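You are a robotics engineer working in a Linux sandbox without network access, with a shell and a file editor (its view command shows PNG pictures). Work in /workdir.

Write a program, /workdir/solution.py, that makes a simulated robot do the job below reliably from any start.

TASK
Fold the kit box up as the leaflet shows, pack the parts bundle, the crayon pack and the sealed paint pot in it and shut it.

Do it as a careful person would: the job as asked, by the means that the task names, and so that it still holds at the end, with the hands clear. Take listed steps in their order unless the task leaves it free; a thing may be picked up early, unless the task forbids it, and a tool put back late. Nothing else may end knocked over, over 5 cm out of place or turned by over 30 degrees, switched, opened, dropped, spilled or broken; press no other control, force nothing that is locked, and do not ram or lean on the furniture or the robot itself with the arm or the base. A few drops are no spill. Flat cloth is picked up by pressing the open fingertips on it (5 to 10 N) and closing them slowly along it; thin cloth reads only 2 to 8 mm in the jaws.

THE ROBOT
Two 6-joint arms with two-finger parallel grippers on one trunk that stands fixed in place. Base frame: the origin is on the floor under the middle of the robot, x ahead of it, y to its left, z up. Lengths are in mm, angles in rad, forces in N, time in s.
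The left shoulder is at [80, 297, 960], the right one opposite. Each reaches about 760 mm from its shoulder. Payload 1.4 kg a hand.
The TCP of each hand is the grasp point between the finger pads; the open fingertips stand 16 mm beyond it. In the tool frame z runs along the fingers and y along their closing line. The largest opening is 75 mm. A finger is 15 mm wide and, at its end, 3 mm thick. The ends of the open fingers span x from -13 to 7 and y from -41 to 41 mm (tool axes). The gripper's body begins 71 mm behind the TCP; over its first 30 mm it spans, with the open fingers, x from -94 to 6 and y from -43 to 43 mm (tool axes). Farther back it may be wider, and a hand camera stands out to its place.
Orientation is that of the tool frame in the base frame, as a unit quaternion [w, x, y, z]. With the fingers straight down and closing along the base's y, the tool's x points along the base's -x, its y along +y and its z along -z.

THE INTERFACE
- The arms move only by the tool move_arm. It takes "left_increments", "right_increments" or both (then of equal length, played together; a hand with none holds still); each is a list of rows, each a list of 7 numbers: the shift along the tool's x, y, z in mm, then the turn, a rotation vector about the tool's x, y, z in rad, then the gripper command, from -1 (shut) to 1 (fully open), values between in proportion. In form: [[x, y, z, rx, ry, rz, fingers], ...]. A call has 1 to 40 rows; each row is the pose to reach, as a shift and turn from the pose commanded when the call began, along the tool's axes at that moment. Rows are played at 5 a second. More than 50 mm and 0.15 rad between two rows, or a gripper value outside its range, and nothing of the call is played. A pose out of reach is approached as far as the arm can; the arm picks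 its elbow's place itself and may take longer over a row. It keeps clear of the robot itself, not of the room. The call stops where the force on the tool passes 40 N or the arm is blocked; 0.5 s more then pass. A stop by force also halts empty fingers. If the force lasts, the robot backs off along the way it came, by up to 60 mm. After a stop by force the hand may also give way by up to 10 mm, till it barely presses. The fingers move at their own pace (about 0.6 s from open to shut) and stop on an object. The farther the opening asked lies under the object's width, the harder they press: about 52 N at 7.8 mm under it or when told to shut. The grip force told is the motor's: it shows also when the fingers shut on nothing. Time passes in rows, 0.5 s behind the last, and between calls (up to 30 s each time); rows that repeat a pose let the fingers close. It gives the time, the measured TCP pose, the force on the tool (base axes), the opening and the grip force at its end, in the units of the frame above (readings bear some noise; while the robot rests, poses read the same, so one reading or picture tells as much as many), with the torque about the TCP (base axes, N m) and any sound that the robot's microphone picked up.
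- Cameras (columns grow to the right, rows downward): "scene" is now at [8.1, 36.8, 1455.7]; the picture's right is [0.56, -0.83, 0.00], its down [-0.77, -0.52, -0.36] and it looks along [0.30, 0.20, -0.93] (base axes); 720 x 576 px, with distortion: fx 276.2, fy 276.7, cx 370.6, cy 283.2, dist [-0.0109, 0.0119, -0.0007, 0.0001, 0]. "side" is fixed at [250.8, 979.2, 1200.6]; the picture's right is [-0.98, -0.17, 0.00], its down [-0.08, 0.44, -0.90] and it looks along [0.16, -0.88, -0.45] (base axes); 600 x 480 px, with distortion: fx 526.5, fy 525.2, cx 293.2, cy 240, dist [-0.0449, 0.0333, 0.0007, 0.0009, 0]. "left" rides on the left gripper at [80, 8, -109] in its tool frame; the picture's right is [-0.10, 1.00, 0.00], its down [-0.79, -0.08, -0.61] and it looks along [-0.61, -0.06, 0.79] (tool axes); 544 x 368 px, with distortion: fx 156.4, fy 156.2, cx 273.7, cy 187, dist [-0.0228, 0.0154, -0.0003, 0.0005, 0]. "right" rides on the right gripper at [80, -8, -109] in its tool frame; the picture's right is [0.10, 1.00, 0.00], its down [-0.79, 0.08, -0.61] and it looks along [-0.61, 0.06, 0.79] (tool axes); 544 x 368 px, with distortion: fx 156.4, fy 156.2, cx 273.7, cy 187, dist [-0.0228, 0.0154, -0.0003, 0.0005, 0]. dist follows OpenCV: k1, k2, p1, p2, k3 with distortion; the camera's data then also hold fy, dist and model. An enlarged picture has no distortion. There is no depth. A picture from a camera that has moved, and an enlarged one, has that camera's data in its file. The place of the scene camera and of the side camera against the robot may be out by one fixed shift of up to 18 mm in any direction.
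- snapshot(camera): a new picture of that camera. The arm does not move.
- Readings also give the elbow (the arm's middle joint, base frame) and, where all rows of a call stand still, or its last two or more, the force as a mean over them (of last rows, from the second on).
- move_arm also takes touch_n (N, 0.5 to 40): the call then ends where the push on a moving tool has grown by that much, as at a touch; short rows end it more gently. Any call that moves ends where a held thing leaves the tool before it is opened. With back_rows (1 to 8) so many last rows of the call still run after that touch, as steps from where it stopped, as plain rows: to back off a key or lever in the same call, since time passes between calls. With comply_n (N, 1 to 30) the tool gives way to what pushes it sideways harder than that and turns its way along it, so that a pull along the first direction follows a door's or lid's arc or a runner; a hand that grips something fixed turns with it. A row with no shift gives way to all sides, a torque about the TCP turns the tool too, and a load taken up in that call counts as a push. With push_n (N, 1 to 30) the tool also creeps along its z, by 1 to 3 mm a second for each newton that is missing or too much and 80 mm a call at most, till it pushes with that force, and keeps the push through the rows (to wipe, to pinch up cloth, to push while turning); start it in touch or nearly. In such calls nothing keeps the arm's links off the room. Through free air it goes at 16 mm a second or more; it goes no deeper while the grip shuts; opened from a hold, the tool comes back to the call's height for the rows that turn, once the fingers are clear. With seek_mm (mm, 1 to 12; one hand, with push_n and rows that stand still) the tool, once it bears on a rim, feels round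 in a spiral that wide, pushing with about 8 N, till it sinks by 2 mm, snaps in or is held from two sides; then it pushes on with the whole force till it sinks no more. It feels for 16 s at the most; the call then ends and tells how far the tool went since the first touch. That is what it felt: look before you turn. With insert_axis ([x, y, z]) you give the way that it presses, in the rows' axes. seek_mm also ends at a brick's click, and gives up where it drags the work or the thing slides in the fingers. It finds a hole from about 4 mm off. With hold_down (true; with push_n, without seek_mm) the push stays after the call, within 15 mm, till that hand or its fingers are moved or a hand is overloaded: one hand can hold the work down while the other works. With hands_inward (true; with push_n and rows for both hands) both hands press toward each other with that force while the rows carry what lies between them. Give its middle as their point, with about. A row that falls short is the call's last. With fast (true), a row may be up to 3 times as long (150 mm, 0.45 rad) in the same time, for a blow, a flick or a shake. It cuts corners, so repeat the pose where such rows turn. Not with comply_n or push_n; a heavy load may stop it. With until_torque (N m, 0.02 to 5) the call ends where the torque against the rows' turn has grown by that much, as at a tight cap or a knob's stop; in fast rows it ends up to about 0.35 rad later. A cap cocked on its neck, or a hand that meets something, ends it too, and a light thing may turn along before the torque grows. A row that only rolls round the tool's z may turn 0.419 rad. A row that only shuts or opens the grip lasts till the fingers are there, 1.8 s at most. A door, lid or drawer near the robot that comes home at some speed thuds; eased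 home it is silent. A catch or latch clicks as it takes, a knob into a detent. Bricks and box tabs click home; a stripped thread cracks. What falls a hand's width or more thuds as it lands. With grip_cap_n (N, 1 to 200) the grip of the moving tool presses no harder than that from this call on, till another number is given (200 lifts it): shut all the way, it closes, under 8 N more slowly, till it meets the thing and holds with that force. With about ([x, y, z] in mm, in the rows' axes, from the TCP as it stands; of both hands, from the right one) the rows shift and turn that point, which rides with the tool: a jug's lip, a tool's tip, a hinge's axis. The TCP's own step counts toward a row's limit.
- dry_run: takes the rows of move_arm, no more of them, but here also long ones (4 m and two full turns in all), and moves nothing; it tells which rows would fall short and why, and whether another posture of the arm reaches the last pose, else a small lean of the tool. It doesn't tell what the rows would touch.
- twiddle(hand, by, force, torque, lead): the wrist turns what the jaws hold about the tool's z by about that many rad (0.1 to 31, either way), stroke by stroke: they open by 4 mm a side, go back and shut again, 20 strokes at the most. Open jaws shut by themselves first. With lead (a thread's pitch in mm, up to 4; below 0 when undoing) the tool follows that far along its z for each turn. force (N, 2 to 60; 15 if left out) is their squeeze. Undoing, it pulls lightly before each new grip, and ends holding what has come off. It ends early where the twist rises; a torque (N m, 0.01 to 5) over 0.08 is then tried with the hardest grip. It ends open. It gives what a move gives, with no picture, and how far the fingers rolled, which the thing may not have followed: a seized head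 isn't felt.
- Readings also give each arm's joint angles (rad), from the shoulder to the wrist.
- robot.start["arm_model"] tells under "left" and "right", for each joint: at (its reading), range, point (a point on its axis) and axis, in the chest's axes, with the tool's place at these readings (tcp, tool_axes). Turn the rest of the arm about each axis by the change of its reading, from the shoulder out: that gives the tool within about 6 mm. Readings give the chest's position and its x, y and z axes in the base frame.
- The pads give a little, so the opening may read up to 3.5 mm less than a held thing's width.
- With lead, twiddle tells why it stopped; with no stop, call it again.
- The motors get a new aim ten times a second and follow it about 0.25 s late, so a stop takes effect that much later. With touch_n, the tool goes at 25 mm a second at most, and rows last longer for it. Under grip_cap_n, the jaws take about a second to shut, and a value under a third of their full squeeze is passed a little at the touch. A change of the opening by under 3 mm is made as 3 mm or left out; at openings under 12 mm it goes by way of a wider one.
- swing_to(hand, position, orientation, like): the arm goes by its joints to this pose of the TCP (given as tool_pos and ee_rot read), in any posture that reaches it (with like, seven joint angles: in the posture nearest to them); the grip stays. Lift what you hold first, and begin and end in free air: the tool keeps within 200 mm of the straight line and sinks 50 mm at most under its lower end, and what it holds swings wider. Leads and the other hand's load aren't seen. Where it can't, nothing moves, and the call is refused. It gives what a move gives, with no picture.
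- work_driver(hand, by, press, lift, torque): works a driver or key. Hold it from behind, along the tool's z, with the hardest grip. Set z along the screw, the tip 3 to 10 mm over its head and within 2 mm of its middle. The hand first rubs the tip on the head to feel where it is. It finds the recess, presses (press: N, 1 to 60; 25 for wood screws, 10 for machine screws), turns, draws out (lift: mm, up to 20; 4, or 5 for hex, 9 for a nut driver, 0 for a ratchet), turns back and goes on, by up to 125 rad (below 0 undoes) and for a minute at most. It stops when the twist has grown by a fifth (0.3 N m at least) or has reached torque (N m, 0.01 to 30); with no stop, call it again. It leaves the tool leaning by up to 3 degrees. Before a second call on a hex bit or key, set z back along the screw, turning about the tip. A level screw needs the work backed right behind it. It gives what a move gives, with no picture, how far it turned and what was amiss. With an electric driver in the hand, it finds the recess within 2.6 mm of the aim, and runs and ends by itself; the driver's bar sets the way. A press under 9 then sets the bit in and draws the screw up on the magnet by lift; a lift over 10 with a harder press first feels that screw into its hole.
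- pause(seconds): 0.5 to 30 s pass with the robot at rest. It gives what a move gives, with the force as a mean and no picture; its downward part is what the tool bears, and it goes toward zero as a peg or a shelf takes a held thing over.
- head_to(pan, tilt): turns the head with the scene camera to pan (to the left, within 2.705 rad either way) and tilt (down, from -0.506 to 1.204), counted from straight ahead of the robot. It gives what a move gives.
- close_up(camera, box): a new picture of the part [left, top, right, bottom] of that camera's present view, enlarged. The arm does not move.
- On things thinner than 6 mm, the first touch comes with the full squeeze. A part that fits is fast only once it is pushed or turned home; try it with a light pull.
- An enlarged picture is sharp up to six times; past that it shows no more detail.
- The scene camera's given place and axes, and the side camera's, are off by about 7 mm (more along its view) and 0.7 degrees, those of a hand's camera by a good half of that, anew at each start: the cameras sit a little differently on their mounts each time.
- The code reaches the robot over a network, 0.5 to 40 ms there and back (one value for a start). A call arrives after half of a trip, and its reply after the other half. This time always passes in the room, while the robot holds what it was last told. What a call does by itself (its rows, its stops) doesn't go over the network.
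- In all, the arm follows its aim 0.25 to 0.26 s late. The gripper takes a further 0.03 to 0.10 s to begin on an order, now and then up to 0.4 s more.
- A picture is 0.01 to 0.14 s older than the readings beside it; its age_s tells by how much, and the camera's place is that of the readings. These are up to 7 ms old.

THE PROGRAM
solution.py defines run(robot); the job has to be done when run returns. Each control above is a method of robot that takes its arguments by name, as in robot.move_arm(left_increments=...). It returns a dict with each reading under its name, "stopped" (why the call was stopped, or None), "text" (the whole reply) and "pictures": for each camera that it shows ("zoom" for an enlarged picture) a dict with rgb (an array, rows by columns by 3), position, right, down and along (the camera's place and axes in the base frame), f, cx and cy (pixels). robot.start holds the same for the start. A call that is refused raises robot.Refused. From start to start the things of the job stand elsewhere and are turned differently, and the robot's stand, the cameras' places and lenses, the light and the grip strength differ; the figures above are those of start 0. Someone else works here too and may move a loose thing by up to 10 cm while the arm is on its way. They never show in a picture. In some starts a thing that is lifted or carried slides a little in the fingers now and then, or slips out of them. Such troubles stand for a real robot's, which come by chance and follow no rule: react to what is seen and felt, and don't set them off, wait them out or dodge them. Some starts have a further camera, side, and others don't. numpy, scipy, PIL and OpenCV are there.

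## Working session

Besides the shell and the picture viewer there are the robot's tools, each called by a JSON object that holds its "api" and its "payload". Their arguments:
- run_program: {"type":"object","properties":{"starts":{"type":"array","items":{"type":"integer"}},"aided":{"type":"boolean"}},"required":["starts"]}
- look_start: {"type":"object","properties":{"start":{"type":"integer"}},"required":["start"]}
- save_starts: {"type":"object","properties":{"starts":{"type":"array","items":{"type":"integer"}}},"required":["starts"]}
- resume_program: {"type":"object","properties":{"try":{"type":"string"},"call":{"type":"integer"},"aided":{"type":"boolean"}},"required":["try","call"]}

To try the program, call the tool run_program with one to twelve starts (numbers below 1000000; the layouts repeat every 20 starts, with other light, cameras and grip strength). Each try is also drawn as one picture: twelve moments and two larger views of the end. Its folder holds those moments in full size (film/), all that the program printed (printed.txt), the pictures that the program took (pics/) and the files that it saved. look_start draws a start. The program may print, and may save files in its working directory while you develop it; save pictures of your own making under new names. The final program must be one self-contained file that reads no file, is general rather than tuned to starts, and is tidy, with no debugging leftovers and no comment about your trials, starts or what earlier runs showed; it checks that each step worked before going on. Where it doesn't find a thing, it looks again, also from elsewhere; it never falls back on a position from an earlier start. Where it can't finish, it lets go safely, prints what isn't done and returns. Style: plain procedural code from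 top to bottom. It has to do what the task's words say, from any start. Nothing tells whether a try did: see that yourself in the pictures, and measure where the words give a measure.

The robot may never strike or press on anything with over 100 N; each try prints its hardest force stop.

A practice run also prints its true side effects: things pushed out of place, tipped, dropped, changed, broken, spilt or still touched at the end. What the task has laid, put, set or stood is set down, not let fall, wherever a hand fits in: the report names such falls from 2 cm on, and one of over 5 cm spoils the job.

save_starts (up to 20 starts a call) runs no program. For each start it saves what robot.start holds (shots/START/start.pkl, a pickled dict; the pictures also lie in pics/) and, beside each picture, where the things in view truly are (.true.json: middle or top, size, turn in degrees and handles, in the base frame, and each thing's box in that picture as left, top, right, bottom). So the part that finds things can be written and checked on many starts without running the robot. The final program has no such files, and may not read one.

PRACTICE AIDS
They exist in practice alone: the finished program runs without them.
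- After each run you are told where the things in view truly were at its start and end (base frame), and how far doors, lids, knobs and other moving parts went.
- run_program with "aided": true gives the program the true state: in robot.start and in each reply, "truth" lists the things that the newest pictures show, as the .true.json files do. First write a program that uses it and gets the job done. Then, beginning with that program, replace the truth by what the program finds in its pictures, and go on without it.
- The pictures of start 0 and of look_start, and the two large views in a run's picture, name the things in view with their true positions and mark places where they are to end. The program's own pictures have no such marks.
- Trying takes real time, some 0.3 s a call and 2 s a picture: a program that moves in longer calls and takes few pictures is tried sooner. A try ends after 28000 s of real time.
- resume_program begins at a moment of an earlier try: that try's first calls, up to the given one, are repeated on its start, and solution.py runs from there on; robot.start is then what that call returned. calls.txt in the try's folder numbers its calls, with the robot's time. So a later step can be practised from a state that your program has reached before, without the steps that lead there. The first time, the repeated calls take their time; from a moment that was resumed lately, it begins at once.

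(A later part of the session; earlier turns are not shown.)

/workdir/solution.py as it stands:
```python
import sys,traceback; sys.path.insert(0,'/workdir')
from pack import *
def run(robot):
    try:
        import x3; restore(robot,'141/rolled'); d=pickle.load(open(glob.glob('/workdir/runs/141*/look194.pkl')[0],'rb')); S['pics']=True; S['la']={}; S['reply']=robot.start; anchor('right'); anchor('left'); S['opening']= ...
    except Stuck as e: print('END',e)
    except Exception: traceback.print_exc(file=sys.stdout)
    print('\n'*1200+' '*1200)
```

```bash
cd /workdir && cat job.py
```

```text
from dev import *

# Places (x, y, heading) to which the box may be carried.
PLACES = np.stack(np.meshgrid(np.arange(320, 490, 10), np.arange(0, 270, 10), np.arange(20, 56, 4)), axis=-1).reshape(-1, 3)
NOSE, CORNER = (6, 3.3, 16), (6, 0, 16)
CREASE_PUSH = (0, 0, -25)
OVERBEND = {"left": 150, "right": 153}


def best(hand, options):
    """The first of these options that leaves the arm enough room, else the one that leaves most."""
    return list(options)[np.minimum(margins(hand, options, place()[None])[:, 0], 0.15).argmax()]


def best_place(stages, grips, lid=()):
    """Where the box leaves most room for these stages, keeps clear of all else and has these corners of the lid before
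    the robot's shelf, and the grip that takes it there. None where it is better left."""
    places = np.vstack([place(), PLACES])
    RB, tB = frames(places)
    spots = lambda points: tB[:, None] + np.array(points) @ RB.swapaxes(1, 2)
    room = np.min([margins(*stage, places).max(axis=0) for stage in stages], axis=0)
    for corner in lid:
        room = np.minimum(room, (spots([(*corner, 0)])[:, 0, 0] - SHELF[0]) / 100)
    outline = np.concatenate([(points + np.roll(points, 1, axis=0) * k) / (1 + k) for points in corners(S["angle"]) for k in (0, 1)])
    clear = (lookup("clear", spots(outline)) + 0.6 * outline[:, 2]).min(axis=1) - 4
    borne = lookup("table", spots([(u, v, 0) for u in (-94, 94) for v in (-81, 118)])).min(axis=1) + 25
    held = margins(*grips, places)
    held = np.minimum(held, held[:, :1])
    score = np.min([room, held.max(axis=0) + 0.08, clear / 100, borne / 100, np.full(len(room), 0.25)], axis=0)
    k = (score - np.linalg.norm((places - places[0]) * [1, 1, 3], axis=1) / 4000).argmax()
    print("  place", places[0].round(), "%.2f ->" % room[0], places[k].round(), (100 * np.array([room[k], held.max(axis=0)[k], clear[k] / 100, borne[k] / 100])).round())  #dev
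    if room[0] < 0.1 and score[k] > room[0] + 0.04:
        return places[k], grips[1][list(grips[1])[held[:, k].argmax()]][0]


def carry(hand, target):
    """Slide the box, which this hand holds, to another place."""
    leg = aimed(hand, pace=14, wait=2)
    S["box"] = tuple(part[0] for part in frames(target[None]))
    follow(hand, leg)
    settle(hand, 2); say(hand, "carried")


def pinch(hand, leg, thick=CARD):
    """From before it, take the card between the fingertips."""
    follow(hand, backed(leg, 6, opening=44, pace=15), dict(leg, opening=26, pace=5), dict(leg, opening=0, wait=3), grip_cap_n=200); say(hand, "pinch")
    if not thick - 2 < width(hand) < thick + 3:
        raise Stuck("the fingers did not get hold of the card")


def let_go(hand, opening=34, back=45):
    leg = aimed(hand, opening=opening)
    follow(hand, dict(leg, wait=2), backed(leg, back)); say(hand, "off")


def take_wall(hand, leg, thick=CARD, back=42):
    travel(hand, backed(leg, back, opening=44), 62)
    look(hand)
    pinch(hand, leg, thick)


def facing(lean, aside):
    """The right hand's axes at the front wall: closing across it, leaning out by `lean` and to the left by `aside`."""
    return rot(np.radians(lean) * X) @ axes(180, aside, 180)


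def at_front(*poses):
    """The right hand's options for these poses (u, v, z, lean) at the front wall."""
    return "right", {aside: [step(p, facing(lean, aside), 0, (6, 0, 16)) for *p, lean in poses] for aside in range(10, 41, 6)}


def front_grips():
    return at_front((-10, -79, 22, 0), (-10, -79, 62, 0))


def hold_front(grip=None):
    """The right hand holds the box by its front wall."""
    if not S["holds"]:
        take_wall("right", grip or front_grips()[1][best(*front_grips())][0], 8.4)
        S["holds"] = True


def free_front():
    if S["holds"]:
        let_go("right")
        S["holds"] = False


def arrange(*stages):
    """Where these stages would leave the arms too little room, carry the box by a wall to a better place."""
    lid_up = S["angle"].get("back wall", 0) > 20
    sides = [(u, lean) for u, which in zip((-94, 94), HANDS) for lean in (0, 15, 30) if S["angle"].get(which + " side", 0) > 60]
    grips = front_grips() if lid_up else ("left", {(u, lean): [step([u, 0, z], axes(90, lean, 90)) for z in (20, 60)] for u, lean in sides})
    found = sides and best_place(stages, grips, [(-119, 240)] if lid_up else [])
    if found and lid_up:
        free_front()
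        hold_front(found[1])
        carry("right", found[0])
    elif found:
        take_wall("left", found[1])
        carry("left", found[0])
        let_go("left")


def inner_tip(side, width):
    return (0, side * (width / 2 + 1.6), 16)


def outer_pad(side, width):
    return (0, -side * width / 2, 16)


def raised(leg, by, **more):
    return dict(leg, p=leg["p"] + by * Z, push=np.zeros(3), **more)


def pin(leg):
    """Set one of the left fingertips down on the card, then press."""
    follow("left", raised(leg, 5, pace=12))
    settle("left")
    follow("left", raised(leg, -2, pace=3), dict(leg, pace=4)); say("left", "pin", leg["point"])


def side_hinge(which):
    """The middle of a side's hinge, and the heading from there into the box."""
    return (np.array([-94, 0, CARD]), 0) if which == "left" else (np.array([94, 0, CARD]), 180)


def by_rim(hinge, inward, side, angle, radius=19, push=0, **more):
    """The left hand's leg that holds a side at this angle, with the fingertips that far from its hinge."""
    along = np.sin(np.radians(angle)) * Z - np.cos(np.radians(angle)) * heading(inward)
    return step(hinge - CARD / 2 * Z + radius * along, axes(inward + 90 * side, max(angle - 90, -4), inward), 0,
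                push=(0, 0, -push), **more)


def side_stage(which):
    hinge, inward = side_hinge(which)
    return "left", {side: [step(hinge - 44 * heading(inward), axes(inward + 90 * side, -6, inward), 44, outer_pad(side, 44), CREASE_PUSH)]
                    + [by_rim(hinge, inward, side, *pose) for pose in ((76, 58), (90,), (120,), (OVERBEND[which],))] for side in (1, -1)}


def crease(hinge, inward, side, hard=False):
    """With one fingertip on the card beside a side's hinge, the other lifts the edge beyond it. Tells whether it held.
    A hard crease is slow and short, and only leaves the edge a little off the table."""
    inside, push, firm, grip, leans = (8, 33, 1.35, 21, ((8, 12), (14, 0.6))) if hard else (5, 25, 1.13, 19, ((24, 12), (36, 12)))
    spot, span = hinge + inside * heading(inward), SIDE + inside - 3.2
    R = lambda lean: axes(inward + 90 * side, lean, inward)
    tip = lambda w=None: inner_tip(side, width("left") if w is None else w)
    press = lambda lean, opening, w=None, **more: step(spot, R(lean), opening, tip(w), -push * Z, firm=firm, **more)
    flat = -np.degrees(2.25 / span)
    pin(press(flat, span + 7, span + 7))
    follow("left", *[press(flat, span + k, span + max(k, 0)) for k in (3.7, 0.4, -3)], press(flat, 30, span, wait=2),
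           grip_cap_n=grip); say("left", "squeezed", tip())
    for lean, pace in leans:
        follow("left", press(lean, 30, pace=pace)); say("left", f"crease {lean}", tip())
    held = width("left") > 31.3
    follow("left", step(spot, None, None, tip(), pace=10), step(spot + 16 * Z, None, None, tip(), pace=8)); say("left", "up", tip())
    return held


def scoop(hinge, inward, side):
    """Take a slightly raised side by its rim, and fold it up. Tells whether the fingers had it."""
    n, foot, R = heading(inward), hinge * [1, 1, 0], axes(inward + 90 * side, -6, inward)
    under = lambda out, z, w, **more: step(foot - (SIDE + out) * n + z * Z, R, w, outer_pad(side, w), **more)
    rim = lambda angle, **more: by_rim(hinge, inward, side, angle, 25, **more)
    follow("left", under(3, 22, 44, pace=20), under(3, 6, 44, pace=10))
    settle("left")
    follow("left", under(1, 0, 44, pace=3, wait=1))
    follow("left", under(-4, 1, 26, pace=4, wait=2), under(-9, 7, 14, pace=4, wait=2), grip_cap_n=200)
    follow("left", step(foot - 10 * n + 18 * Z, R, 0, pace=7), rim(85, pace=7, wait=1)); say("left", "scooped")
    follow("left", rim(105), rim(120, wait=4)); say("left", "over")
    held = width("left") > 0.8
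    follow("left", rim(100), rim(76))
    let_go("left", 44, 33)
    return held


def overbend(hinge, inward, side, most):
    """Take a standing side by its face and lay it far over, so that it springs back to upright."""
    rim = lambda angle, **more: by_rim(hinge, inward, side, angle, **more)
    pinch("left", rim(70))
    follow("left", rim(100), rim(120, push=2), rim(132, push=4, pace=15), rim(most, push=6, pace=15, wait=25)); say("left", "bent")
    held = width("left") > 0.8
    follow("left", rim(130), rim(110), rim(86))
    let_go("left", 40)
    if not held:
        raise Stuck("the side slipped out of the fingers")


def fold_side(which, later):
    arrange(side_stage(which), *later)
    name, (hinge, inward), side = which + " side", side_hinge(which), best(*side_stage(which))
    travel("left", step(hinge + 55 * Z, axes(inward + 90 * side), 46, inner_tip(side, 46)))
    look("left")
    if S["angle"].get(name, 0) < 35:
        if S["failures"] in (2, 4, 5, 6):
            crease(hinge, inward, side, hard=True)
            move("left", hinge + 18 * Z, axes(inward + 90 * side), 50, inner_tip(side, 50), wait=2)
        held = crease(hinge, inward, side)
        S["angle"][name] = 15 if held else 5
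        if not held or not scoop(hinge, inward, side):
            raise Stuck(f"the {name} did not come up")
        S["angle"][name] = 58
        look("left")
    overbend(hinge, inward, side, OVERBEND[which])
    S["angle"][name] = 82


EAR_PATHS = {  # From the wall's corner, inward and outward: the pinned tip, the lean, and the other tip's way and tilt.
    "front": ((55, 12), 5, ((-21, 12, 0), (-14, 20, 0), (-7, 28, 0), (1, 33, 0), (9, 35, 0), (15, 35, 0), (21, 33, 0), (26, 29, 0),
                            (28, 24, 0), (27, 15, 0), (23, 6, 0), (19.5, -3, 0), (17, -11, 0), (16.5, -17, 0))),
    "back": ((55, -3), 7, ((-16, 22, 20), (-7, 30, 26), (2, 35, 30), (10, 36, 30), (17, 34, 30), (24, 30, 30), (29, 23, 30),
                           (31, 14, 27), (29, 4, 20), (26, -6, 10), (22, -15, 3), (18, -22, 0), (15.5, -25, 0)))}


def ear_legs(which, end):
    flip = np.array([1 if which == "left" else -1, 1 if end == "back" else -1])
    pivot, lean, path = EAR_PATHS[end]
    spot, legs = np.array([*(flip * (np.array([-94, 78.1]) + pivot)), CARD]), []
    for x, y, tilt in path:
        d = flip * np.subtract(pivot, (x, y))
        way, w = np.degrees(np.arctan2(d[1], d[0])), np.hypot(*d) / np.cos(np.radians(lean)) - 1.6
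        legs.append(step(spot, axes(way + 90 * flip[0], lean, way) @ rot(-np.radians(tilt) * Y), w,
                         np.add(inner_tip(flip[0], w), [min(tilt, 6), 0, 0]), (0, 0, -16), pace=15))
    return legs


def ear_stage(which, end):
    legs = ear_legs(which, end)
    return "left", {0: legs[::3] + [raised(legs[0], 50), raised(legs[7], 50)]}


def fold_ear(which, end, later):
    """One fingertip holds the card down while the other goes round the ear's hinge."""
    arrange(ear_stage(which, end), *later)
    name, legs = f"{which} {end} ear", ear_legs(which, end)
    travel("left", raised(legs[0], 50))
    look("left")
    pin(legs[0])
    follow("left", *legs[1:], grip_cap_n=200); say("left", "swept", legs[-1]["point"])
    follow("left", dict(legs[-1], wait=25), *[dict(leg, pace=25) for leg in legs[11:6:-1]], raised(legs[7], 0), raised(legs[7], 50)); say("left", "off")
    S["angle"][name] = 84 if end == "front" else 92
    if look("left", name, guesses=(25,)) < (55 if end == "front" else 80):
        raise Stuck(f"the {name} does not stay in")


def tipped(tilt, push=(0, 0, 0), pace=25.0, out=18):
    """The left hand's leg that tips the box, held by its right side, about the lid's hinge."""
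    R, pivot, lean = rot(-np.radians(tilt) * X), np.array([0, 121.0, 0]), rot(np.radians(out) * Y)
    return step(pivot + R @ ([94, 54, 1] + lean @ (10 * Z) - pivot), R @ lean @ axes(90, 22, 90), 0, push=push, pace=pace)


def front_stages():
    return (("left", {0: [backed(tipped(0), 58), tipped(0), tipped(32), tipped(0, out=0)]}),
            at_front((-25, -150, 190, 10), (-25, -126, 110, 10), (-25, -94, 55, 5), (-25, -75, 10, 0)))


def guide(hand, legs, extra=0, within=3.5, tries=2, shift=lambda: 0):
    """Follow the legs against a load, pushing harder where the hand falls short. Gives that extra push."""
    for leg in legs:
        for _ in range(tries):
            follow(hand, dict(leg, p=leg["p"] + shift(), push=leg["push"] + extra))
            miss, arms = (leg["p"] + shift() - where(hand, leg["point"])) * (Y + Z), levers(hand, S["goal"][hand], leg["point"])
            extra = np.clip(extra + 0.8 * np.linalg.solve(arms.T / STIFF @ arms, miss / 1000) * (Y + Z), -9, 9); say(hand, f"guide {miss.round()} {extra.round()}", leg["point"])
            if np.linalg.norm(miss) < within:
                break
    return extra


def raise_front(aside):
    """The left hand tips the box and lowers it again past the right hand's fingers."""
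    beside = lambda v, z, lean, **more: step([-25, v, z], facing(lean, aside), 0, NOSE, **more)
    follow("left", *[tipped(t) for t in (8, 16, 24, 32)]); say("left", "tipped")
    travel("right", beside(-150, 190, 10), 190)
    follow("right", beside(-140, 108, 10), beside(-126, 108, 10)); say("right", "beside", NOSE)
    pic((0, -40, 60), 150)
    path = np.array([(32, -126, 108, 10), (24, -120, 104, 10), (16, -115, 92, 10), (8, -106, 76, 8), (0, -94, 55, 5)])
    for rows in np.linspace(path[:-1], path[1:], 4, axis=1)[:, 1:]:
        legs = {"left": [tipped(t, (0, -2, 0), pace=99) for t in rows[:, 0]],
                "right": [beside(*row, push=(0, 2, 2), pace=99) for row in rows[:, 1:]]}
        send({hand: motor_rows(hand, path_goals(hand, legs[hand])) for hand in HANDS}); say("right", "lower", NOSE)
    follow("left", tipped(0, (0, -2, -8)))
    follow("left", tipped(0, (0, -4, -12), out=-1)); say("left", "upright")
    pic((0, -40, 40), 130)


def crease_top(aside):
    """The right hand pinches the strip at the wall's top and lays the wall flat under it, which creases that hinge."""
    outer = lambda v, z, lean, w, **more: step([-15, v, z], facing(lean, aside), w, (6, -w / 2, 16), **more)
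    top = lambda wall, lean, push, w=0: step([-15, -81.5, CARD / 2] + rot(-np.radians(wall) * X) @ (-32 * Y), facing(lean, aside), w,
                                             CORNER, (0, 0, -push), pace=12)
    follow("right", outer(-145, 72, 10, 0), outer(-165, 85, 10, 75, wait=1), outer(-165, 32, 10, 75), outer(-110, 31, 0, 75, pace=15),
           outer(-92, 31, 0, 40, push=(0, 1, -1), pace=8), outer(-88, 31, 0, 20, push=(0, 1, -1), pace=5))
    settle("right", 1.5); say("right", "around", CORNER)
    follow("right", outer(-86, 31, 0, 10, pace=5), outer(-83, 31, 0, 0, pace=5, wait=5), grip_cap_n=15); say("right", "pinched", CORNER)
    if not 0.8 < width("right") < 6:
        raise Stuck("the fingers did not get hold of the front strip")
< truncated lines 298-299 >
... follow("right", top(70, 18, 0), top(50, 32, 2), top(32, 20, 8), top(15, 0, 12), top(0, -22, 12)); say("right", "laid", CORNER)
    if width("right") < 0.8 or where("right", CORNER)[2] > 10:
        raise Stuck("the wall's top did not fold")
    pinned = lambda lean, push, **more: step([-15, -107, CARD], facing(lean, aside), 10, (6, 8.3, 16), (0, 0, -push), pace=10, **more)
    follow("right", pinned(-26, 12, wait=2), grip_cap_n=200); say("right", "pinned", (6, 8.3, 16))
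    follow("right", pinned(-48, 12)); say("right", "leaned", (6, 8.3, 16))
    follow("right", pinned(-48, 12, wait=20)); say("right", "held", (6, 8.3, 16))
    pic((0, -80, 40), 110)
    follow("right", pinned(-25, 4), top(25, -20, 0, 14), top(35, -12, 0, 24))
    let_go("right", 30, 60)


def upright(lean=0, push=0):
    """The left hand's leg that holds the left side, leaning in by that much."""
    R = rot(np.radians(lean) * Y)
    return step([-94, 54, 1] + R @ (10 * Z), R @ axes(90, 22, 90), 0, push=(0, -push / 3, -push))


def roll_stages():
    return (("left", {0: [upright(), backed(upright(), 58)]}), at_front((15, -140, 70, 12), (15, -140, 6, 12), (15, -70, 42, 26)),
            at_front((15, -79, 52, 0), (15, -79, 3, 0)))


def roll_over():
    """The right hand pushes the wall up and keeps it there with its outer finger, while the inner one rolls the top over
    and down. The left hand holds the left side upright, for where a side leans out, its ear stands in the way."""
    aside = best(*roll_stages()[1])
    leg = lambda v, z, w, lean, inward=0, down=0, pace=7, **more: step(
        [15, v, z], facing(lean, aside), w, (6, w / 2 + 3.3, 16), (0, inward, -down), pace=pace, **more)
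    travel("right", leg(-140, 70, 0, 12), 90)
    take_wall("left", upright(-8), back=58)
    follow("left", upright(0, 6), upright(1, 12)); say("left", "upright")
    follow("right", leg(-140, 7, 0, 12, pace=15), leg(-120, 7, 0, 12), leg(-108, 20, 0, 12, 3, -2), leg(-95, 28, 0, 12, 5, -1),
           leg(-85, 30, 0, 12, 6, wait=8)); say("right", "wall up", NOSE)
    follow("right", leg(-85, 30, 36, 26, 5), leg(-84, 46, 36, 26, 3), leg(-72, 47, 36, 26, 4)); say("right", "swept", (6, 21.3, 16))
    guide("right", [leg(-58, 43, 34, 26, 6, 3), leg(-54, 40, 33, 26, 6, 4)], tries=1)
    pic((0, -80, 40), 110)
    guide("right", [leg(-53, 30, 31, 22, 4, 8), leg(-54, 18, 29, 14, 1, 7)])
    if where("right", (6, 17.8, 16))[2] > 27:
        raise Stuck("the wall's top does not fold over the ears")
    let_go("left", 40, 58)
    park("left")


def click_home():
    """Squeeze the double wall and stroke it down, then press on its top, till the tabs click into their slots."""
    aside = best(*roll_stages()[2])
    leg = lambda z, w, force=0, v=0, **more: step([15, v - 79, z], facing(0, aside), w, CORNER, (0, 0, -force), **more)
    g=lambda t: (say("right",t+" g%.0f"%S['reply']['right_grip_force'],CORNER), print('    ',[truth()[k]['now'] for k in ('front wall','wall top','inner wall','left side','right side') if k in truth()]))  #dev
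    follow("right", leg(12, 28, 4, 6, pace=7)); g("astride")
    follow("right", *[leg(12, w, 3, pace=4, wait=1) for w in (22, 18, 14, 10)], leg(12, 0, 3, wait=3), grip_cap_n=200); g("squeezed")
    if not 6 < width("right") < 11:
        raise Stuck("the front wall did not roll over")
    follow("right", leg(12, 9, 2, wait=4)); g("eased")
    follow("right", leg(12, 12.5, 2, wait=4)); g("eased")
    follow("right", leg(12, 24, 0, wait=4)); g("open")


def fold_front():
    arrange(*front_stages(), *roll_stages())
    aside = best(*front_stages()[1])
    take_wall("left", tipped(0), back=58)
    raise_front(aside)
    keep("raised")
    crease_top(aside)
    let_go("left", 40, 58)
    S["angle"].update({"front wall": 24, "wall top": 67, "right side": 87})
    keep("top")
    roll_over()
    keep("rolled")
    click_home()
    let_go("right", 34, 15)
    park("right")
    S["angle"].update({"front wall": 90, "wall top": 82, "inner wall": 98, "left front ear": 90, "right front ear": 90,
                       "left side": 88, "right side": 88})


def by_wall(grip, tilt, push=0, turn=None, **more):
    """The left hand's leg that tips the tray, held by its right side, about the back wall's hinge."""
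    (v, lean), (R, t) = grip, tray_pose(tilt)
    return step(R @ [94, v, 14] + t, axes(90, lean + (tilt if turn is None else turn), 90), 0, push=(0, 0, -push), **more)


def back_stage():
    return "left", {grip: [backed(by_wall(grip, 0), 42)] + [by_wall(grip, tilt) for tilt in (0, 45, 70, 93)]
                    for grip in ((-20, -10), (0, -10), (20, 0), (-20, -20), (0, -20), (20, -15), (40, -5), (40, -20))}


def raise_back():
    """The tray is stood on its back wall, which creases that hinge, and set down where the lid has room to rise."""
    arrange(back_stage())
    grip = best(*back_stage())
    take_wall("left", by_wall(grip, 0))
    follow("left", *[by_wall(grip, tilt, push, pace=18) for tilt, push in ((15, 3), (30, 4), (45, 5), (60, 7), (78, 9), (93, 9))]); say("left", "tipped")
    follow("left", by_wall(grip, 93, 9, wait=25), by_wall(grip, 70, 3), by_wall(grip, 46)); say("left", "back")
    S["angle"].update({"back wall": 42, "lid": 8})
    down = [by_wall(grip, tilt, 2, turn=28 - grip[1], pace=12) for tilt in (34, 20, 8, 0)]
    found = best_place(push_stages(CREASING), ("left", {0: [by_wall(grip, 46), down[-1], backed(down[-1], 45)]}), [(-132, 260), (-85, 308)])
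    if found:
        carry("left", found[0])
    follow("left", *down, grip_cap_n=6); say("left", "down")
    let_go("left", 40)
    if survey("back wall", "lid", guesses=(5,)) < 22:
        raise Stuck("the back wall does not stay up")


def survey(*free, guesses=()):
    """The left hand looks at the box and its raised lid."""
    travel("left", step([-30, 50, 225], axes(180, 10, 180), 50), 225)
    return look("left", *free, guesses=guesses)


def opened():
    """The angle at which back wall and lid together stand."""
    return S["angle"]["back wall"] + S["angle"]["lid"]


def on_lid(total, radius):
    """A point of the lid's outside, when back wall and lid together stand at that angle."""
    wall = min(total - 10, 90)
    R, t = panel_pose("lid", {"back wall": wall, "lid": total - wall})
    return R @ [0, 118.5 + radius, 0] + t


# How far out the lid's top edge is, and the fingertip's way from upright on: the angle, its distance from the hinge, the lean.
CREASING = (183, ((112, 140, 0), (124, 105, 8), (136, 90, 16), (147, 90, 22)))
SHUTTING = (154.6, ((112, 110, 0), (120, 80, 8), (128, 60, 15), (140, 58, 20), (150, 58, 24), (158, 58, 26)))
LID_CREASED = {"back wall": 47, "lid": 26}


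def push_legs(way):
    """The left hand pushes the lid over: by its top edge till it is past upright, then by a fingertip on its face."""
    (top, path), R = way, lambda lean: axes(180, lean, 90)
    legs = [step(on_lid(total, top), R(-8), 75, (0, -43.4, -4), pace=14) for total in np.linspace(opened(), 102, 5)]
    return ([dict(legs[0], p=legs[0]["p"] + 28 * Y)] + legs
            + [step(on_lid(total, radius), R(lean), 75, (0, -40.8, 16), (0, -1, -1), pace=10) for total, radius, lean in path])


def push_stages(way):
    return ("left", {0: push_legs(way)[::2]}), at_front((0, -100, 45, 25), (0, -87, 22, 25), (0, -62, 46, 9))


def push_lid(way):
    """With the right hand's shut fingers before the front wall, so that the box can't slide, push the lid over."""
    arrange(*push_stages(way))
    free_front()
    R = facing(25, best(*push_stages(way)[1]))
    travel("right", step([0, -100, 45], R, 0, NOSE), 62)
    follow("right", step([0, -92, 22], R, 0, NOSE, pace=10), step([0, -84, 22], R, 0, NOSE, pace=5)); say("right", "stop", NOSE)
    legs = push_legs(way)
    travel("left", legs[0], way[0] + 50); say("left", "behind", legs[0]["point"])
    follow("left", *legs[1:]); say("left", f"pushed {legs[-1]['p']}", legs[-1]["point"])
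    pic((0, 0, 70), 130)
    return legs


def crease_lid():
    legs = push_lid(CREASING)
    follow("left", dict(legs[-1], wait=20), *[dict(leg, pace=22) for leg in legs[-2:1:-1]]); say("left", "back")
    S["angle"].update(LID_CREASED)
    survey("lid", "back wall", guesses=(8, 45))
    if opened() < 55:
        raise Stuck("the lid does not stay up")


def on_panel(name, grip, angles, **more):
    """The leg that brings the fingertips to a grip (place and axes on the flat blank), with the hinges at these angles."""
    R, t = panel_pose(name, {**S["angle"], **angles})
    return step(R @ grip[0] + t, R @ grip[1], 0, **more)


def wing_leg(which, slant, angle, lid=()):
    out = 1 if which == "right" else -1
    grip = [out * 114, 246, CARD / 2], rot(-out * np.radians(slant) * Z) @ np.column_stack([-out * X, -out * Z, -Y])
    return on_panel(which + " wing", grip, {which + " wing": angle, **dict(lid)})


def wing_stage(which, lid=()):
    return "left", {slant: [wing_leg(which, slant, angle, lid) for angle in (0, 55, 110, 166)]
                    + [backed(wing_leg(which, slant, angle, lid), 45) for angle in (0, 94)] for slant in (12, 6, 18, 0)}


def fold_wing(which):
    """The wing is pinched from the lid's top and rolled far over, so that it springs back to square."""
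    name = which + " wing"
    arrange(wing_stage(which))
    hold_front()
    slant = best(*wing_stage(which))
    start = max(0, S["angle"].get(name, 0))
    travel("left", backed(wing_leg(which, slant, start), 45, opening=50), 225)
    look("left", "lid", "back wall")
    pinch("left", wing_leg(which, slant, start))
    pic((0, 100, 110), 130)
    follow("left", *[wing_leg(which, slant, angle) for angle in np.linspace(start, 166, 9)]); say("left", "rolled")
    follow("left", dict(wing_leg(which, slant, 166), wait=25), *[wing_leg(which, slant, angle) for angle in (145, 128, 110, 94)])
    let_go("left", 22, 50)
    S["angle"][name] = 89


def flap_legs(slant, u):
    """The flap is folded while the lid is laid back, for the hand can't lean far enough forward."""
    grip = [u, 286, CARD / 2], rot(np.radians(slant) * Z) @ np.column_stack([-X, -Z, -Y])
    return [on_panel("flap", grip, {"flap": angle, "back wall": S["angle"]["back wall"] - part * (opened() - 30)})
            for angle, part in ((0, 0), (30, 0.3), (60, 0.6), (90, 0.9), (115, 1), (90, 0.9), (66, 0.6), (62, 0.35))]


def flap_stage():
    return "left", {way: legs[:5] + [backed(legs[0], 42), backed(legs[-1], 42)]
                    for way in ((0, 0), (15, 20), (30, 40), (45, 45)) for legs in [flap_legs(*way)]}


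def fold_flap():
    arrange(flap_stage())
    hold_front()
    way = best(*flap_stage())
    travel("left", backed(flap_legs(*way)[0], 42, opening=50), 225)
    look("left", "lid", "back wall")
    legs = flap_legs(*way)
    pinch("left", legs[0])
    follow("left", *legs[1:4], dict(legs[4], wait=10)); say("left", f"most {way}")
    pic((0, 100, 110), 130)
    follow("left", *legs[5:])
    let_go("left", 30, 42)
    S["angle"].update({"flap": 60, "back wall": S["angle"]["back wall"] - 0.35 * (opened() - 30)})
    if survey("flap", "lid", "back wall", "left wing", "right wing", guesses=(10,)) < 35:
        raise Stuck("the flap does not stay folded")


def over_hinge(total, push, **more):
    """The left hand's leg that has one fingertip on the lid and the other behind the back wall."""
    spot, lean = on_lid(total, 58), np.interp(total, [158, 180], [28, 24])
    w = (84 - spot[1]) / np.cos(np.radians(lean)) - 3.3
    return step(spot, axes(180, lean, 90), w, (0, -w / 2 - 3.3, 16), push, **more)


def shut():
    """The left hand brings the lid down, and a finger of the right hand tucks the flap in behind the front wall."""
    survey("lid", "back wall")
    push_lid(SHUTTING)
    keep("ajar")
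    aside = best(*push_stages(SHUTTING)[1])
    front, rear = lambda: where("left", (0, -width("left") / 2 - 3.3, 16)), lambda: where("left", (0, width("left") / 2, 16))
    shift = lambda: (rear() - [0, 82.85, 0]) * Y
    leg = lambda v, z, push=0, lean=9: step([0, v, z], facing(lean, aside), 0, NOSE, (0, push, 0), pace=6)
    lower = guide("left", [over_hinge(158, (0, -1, -2), pace=5)], 0, 4, 3)
    follow("right", dict(leg(-104, 30, 0, 20), pace=25), leg(-104, 60))
    extra = guide("right", [leg(-86, 58, 1), leg(-74, 50, 3)], 0, 3, 1, shift)
    for v in (-64, -60, -56):
        extra = guide("right", [leg(v, 47, 6)], extra, 3.5, 2, shift)
        pic((0, -30, 50), 110)
        guide("left", [over_hinge(176, (0, -4, -11), pace=3, wait=3)], lower, 3, 2)
        pic((0, -30, 50), 110)
        if front()[2] < 46:
            break
        guide("left", [over_hinge(160, (0, -1, -2), pace=3)], lower, 4, 2)
    follow("right", dict(leg(-100, 50), pace=25))
    guide("left", [over_hinge(182, (0, -2, -14), pace=3, wait=10)], lower, 3, 2)
    follow("left", dict(over_hinge(181, (0, 0, -4)), opening=75, point=np.array([0, -40.8, 16]), wait=2))
    move("left", where("left") + [0, 60, 90], pace=15); say("left", "off")
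    park("right")
    S["angle"].update({"back wall": 88, "lid": 93, "flap": 85})
    survey("lid", "back wall", guesses=(45, 65))
    if opened() < 168:
        raise Stuck("the lid does not stay shut")


def back_off():
    """Both hands let go of what they touch and draw back."""
    for hand in HANDS:
        anchor(hand)
        leg = aimed(hand)
        if leg["p"][2] < 230 and not (S["holds"] and hand == "right"):
            swing(hand, S["goal"][hand], S["goal"][hand], opening=max(width(hand), 30))
            swing(hand, eased(hand, backed(leg, 45), backed(leg, 45)["p"][2]))


def attempt(job, *details, tries=3):
    """Do one step, and try again where its check fails."""
    S["firmness"] = 1.0
    for S["failures"] in range(tries):
        try:
            return job(*details)
        except (Stuck, S["robot"].Refused) as trouble:
            print("FAIL", job.__name__, details[:2] if job != fold_side else details[0], str(trouble)[:90]); keep(f"fail{S['robot'].n}")  #dev
            if S["failures"] == tries - 1 or S.get("once"):
                raise
            S["firmness"] *= 0.9 if re.search("force|blocked", str(trouble)) else 1
            back_off()


def fold_tray():
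    later = [ear_stage("left", "front"), ear_stage("right", "front"), *front_stages(), *roll_stages()]
    attempt(fold_side, "right", [], tries=8)
    attempt(fold_side, "left", later, tries=8)
    keep("sides")
    attempt(fold_ear, "left", "front", later[1:])
    attempt(fold_ear, "right", "front", later[2:])
    keep("ears")
    attempt(fold_front, tries=1)
    keep("front")


def fold_back():
    attempt(fold_ear, "left", "back", [ear_stage("right", "back"), back_stage()])
    attempt(fold_ear, "right", "back", [back_stage()])
    keep("backears")
    attempt(raise_back)
    keep("up")


def fold_lid():
    attempt(crease_lid)
    keep("creased")
    attempt(fold_wing, "right")
    attempt(fold_wing, "left")
    keep("wings")
    attempt(fold_flap)
    keep("flap")
```

```bash
cd /workdir; echo ------; cat go.py show.sh; echo -----; grep -n "def click_home" -A32 job_v3.py; grep -n "def roll_over" -A22 job_v3.py; cat x3.py | head -40
```

```text
------
"go.py 'python statements' : write solution.py for an experiment"
import sys
body='\n        '.join(sys.argv[1:])
open('/workdir/solution.py','w').write(f'''import sys,traceback; sys.path.insert(0,'/workdir')
from pack import *
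def run(robot):
    try:
        {body}
    except Stuck as e: print('END',e)
    except Exception: traceback.print_exc(file=sys.stdout)
    print('\\n'*1200+' '*1200)
''')
#!/bin/bash
# show.sh pattern [run] : lines of a run's starts (default newest run)
r=${2:-$(ls runs | tail -1 | cut -c1-3)}
for d in runs/${r}*; do echo "== $d"; grep -E "$1" $d/printed.txt | grep -v '^ *$' | sed 's/\. / /g; s/\.\]/]/g; s/\[ */[/g; s/  */ /g; s/,74[0-9] / /; s/ t0$//' | cut -c1-${W:-130}; done
-----
310:def click_home(aside):
311-    """Squeeze the double wall, then press on its top till the tabs click into their slots."""
312-    leg = lambda z, w, force=0, v=0, **more: step([-25, v - 79, z], facing(0, aside), w, (6, 0, 16), (0, 0, -force), **more)
313-    for v in (1, -1.5, 3.5):
314-        follow("right", *[leg(3, w, 3, pace=4, wait=1) for w in (22, 18, 14, 10)], leg(3, 0, 3, wait=3), grip_cap_n=200); say("right", "squeezed", (6, 0, 16))
315-        if not 6 < width("right") < 11:
316-            raise Stuck("the front wall did not roll over")
317-        follow("left", tipped(0, (0, 0, -6), out=0))
318-        follow("right", leg(4, 0, 0, wait=2))
319-        shift_box(np.eye(3), (where("right", (6, 0, 16)) - [0, -79, 0]) * Y); say("right", "wall", (6, 0, 16))
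320-        if not S["clicks"]:
321-            follow("right", leg(4, 24, wait=2), leg(52, 24))
322-            anchor("right")
323-            follow("right", leg(50, 0, 0, v, wait=2))
324-            settle("right")
325-            follow("right", leg(38, 0, 0, v, pace=3)); say("right", "on top", (6, 0, 16))
326-            for force in (9, 16, 22, 28):
327-                if not S["clicks"] and where("right", (6, 0, 16))[2] > 30:
328-                    follow("right", leg(39, 0, force, v, pace=5, wait=2)); say("right", f"press {force}", (6, 0, 16))
329-            follow("right", raised(aimed("right"), 0, pace=8), leg(55, 0), leg(55, 34, wait=2))
330-        if S["clicks"]:
331-            return
332-        follow("right", leg(4, 30, pace=8))
333-    raise Stuck("the front wall's tabs did not click")
334-
335-
336-def set_upright():
337-    """The left side is nudged in, for where it leans out its ear stands in the way of the wall's top."""
338-    leg = lambda lean: step([-94 + 0.35 * lean, 0, 22], rot(np.radians(lean) * Y) @ axes(90, 10, 90), 0, wait=2)
339-    take_wall("left", leg(-4))
340-    follow("left", leg(3)); say("left", "nudged")
341-    let_go("left")
342-
287:def roll_over(aside):
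288-    """The right hand's inner finger rolls the wall's top over and down, the other follows outside the wall."""
289-    leg = lambda v, z, w, push, **more: step([-25, v, z], facing(0, aside), w, (6, w / 2 + 3.3, 16), push, pace=7, **more)
290-    arc = lambda a, force: leg(-82.5 + 30 * np.sin(np.radians(a)), 39 + 30 * np.cos(np.radians(a)), 40,
291-                               force * np.array([0, np.cos(np.radians(a + 10)), -np.sin(np.radians(a + 10))]))
292-    tip = lambda: where("right", (6, 23.3, 16))
293-    extra = guide("right", [arc(0, 3), arc(20, 6.5)])
294-    for force in (8, 9.5, 11, 12.5, 14):
295-        if tip()[1] < -60 and tip()[2] > 50:
296-            extra = guide("right", [arc(38, force)], extra, 0)
297-    follow("right", leg(-59, 47, 40, (0, 4, -8))); say("right", "over", (6, 23.3, 16))
298-    for inward, down in ((0, 10), (-2, 12), (-4, 14), (1, 6), (-3, 14), (-5, 15), (1, 6), (-3, 16)):
299-        follow("right", leg(-61, 38, 40, (0, inward, -down), wait=4)); say("right", f"press {inward} {down}", (6, 23.3, 16))
300-        if tip()[2] < 40.5 - down / 2:
301-            break
302-    else:
303-        raise Stuck("the wall's top does not fold over the ears")
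304-    follow("right", leg(-60, 33, 40, (0, 0, -11), wait=15)); say("right", "held", (6, 23.3, 16))
305-    pic((0, -80, 30), 110)
306-    guide("right", [leg(-55, 26, 34, (0, -1, -8)), leg(-57, 14, 28, (0, 0, -7)), leg(-59, 4, 24, (0, 0, -4))])
307-    pic((0, -80, 30), 110)
308-
309-
from pack import *
def a():
    aside=40
    leg = lambda v, z, w, lean, inward=0, down=0, pace=7, **more: step([15, v, z], facing(lean, aside), w, (6, w / 2 + 3.3, 16), (0, inward, -down), pace=pace, **more)
    for l in (leg(-140, 70, 0, 12),leg(-140, 40, 0, 12, pace=15),leg(-140, 7, 0, 12, pace=15), leg(-120, 7, 0, 12), leg(-108, 20, 0, 12, 3, -2), leg(-95, 28, 0, 12, 5, -1)):
        follow('right',l); say('right',str(l['p']),NOSE); pic((0,-90,30),90)
```

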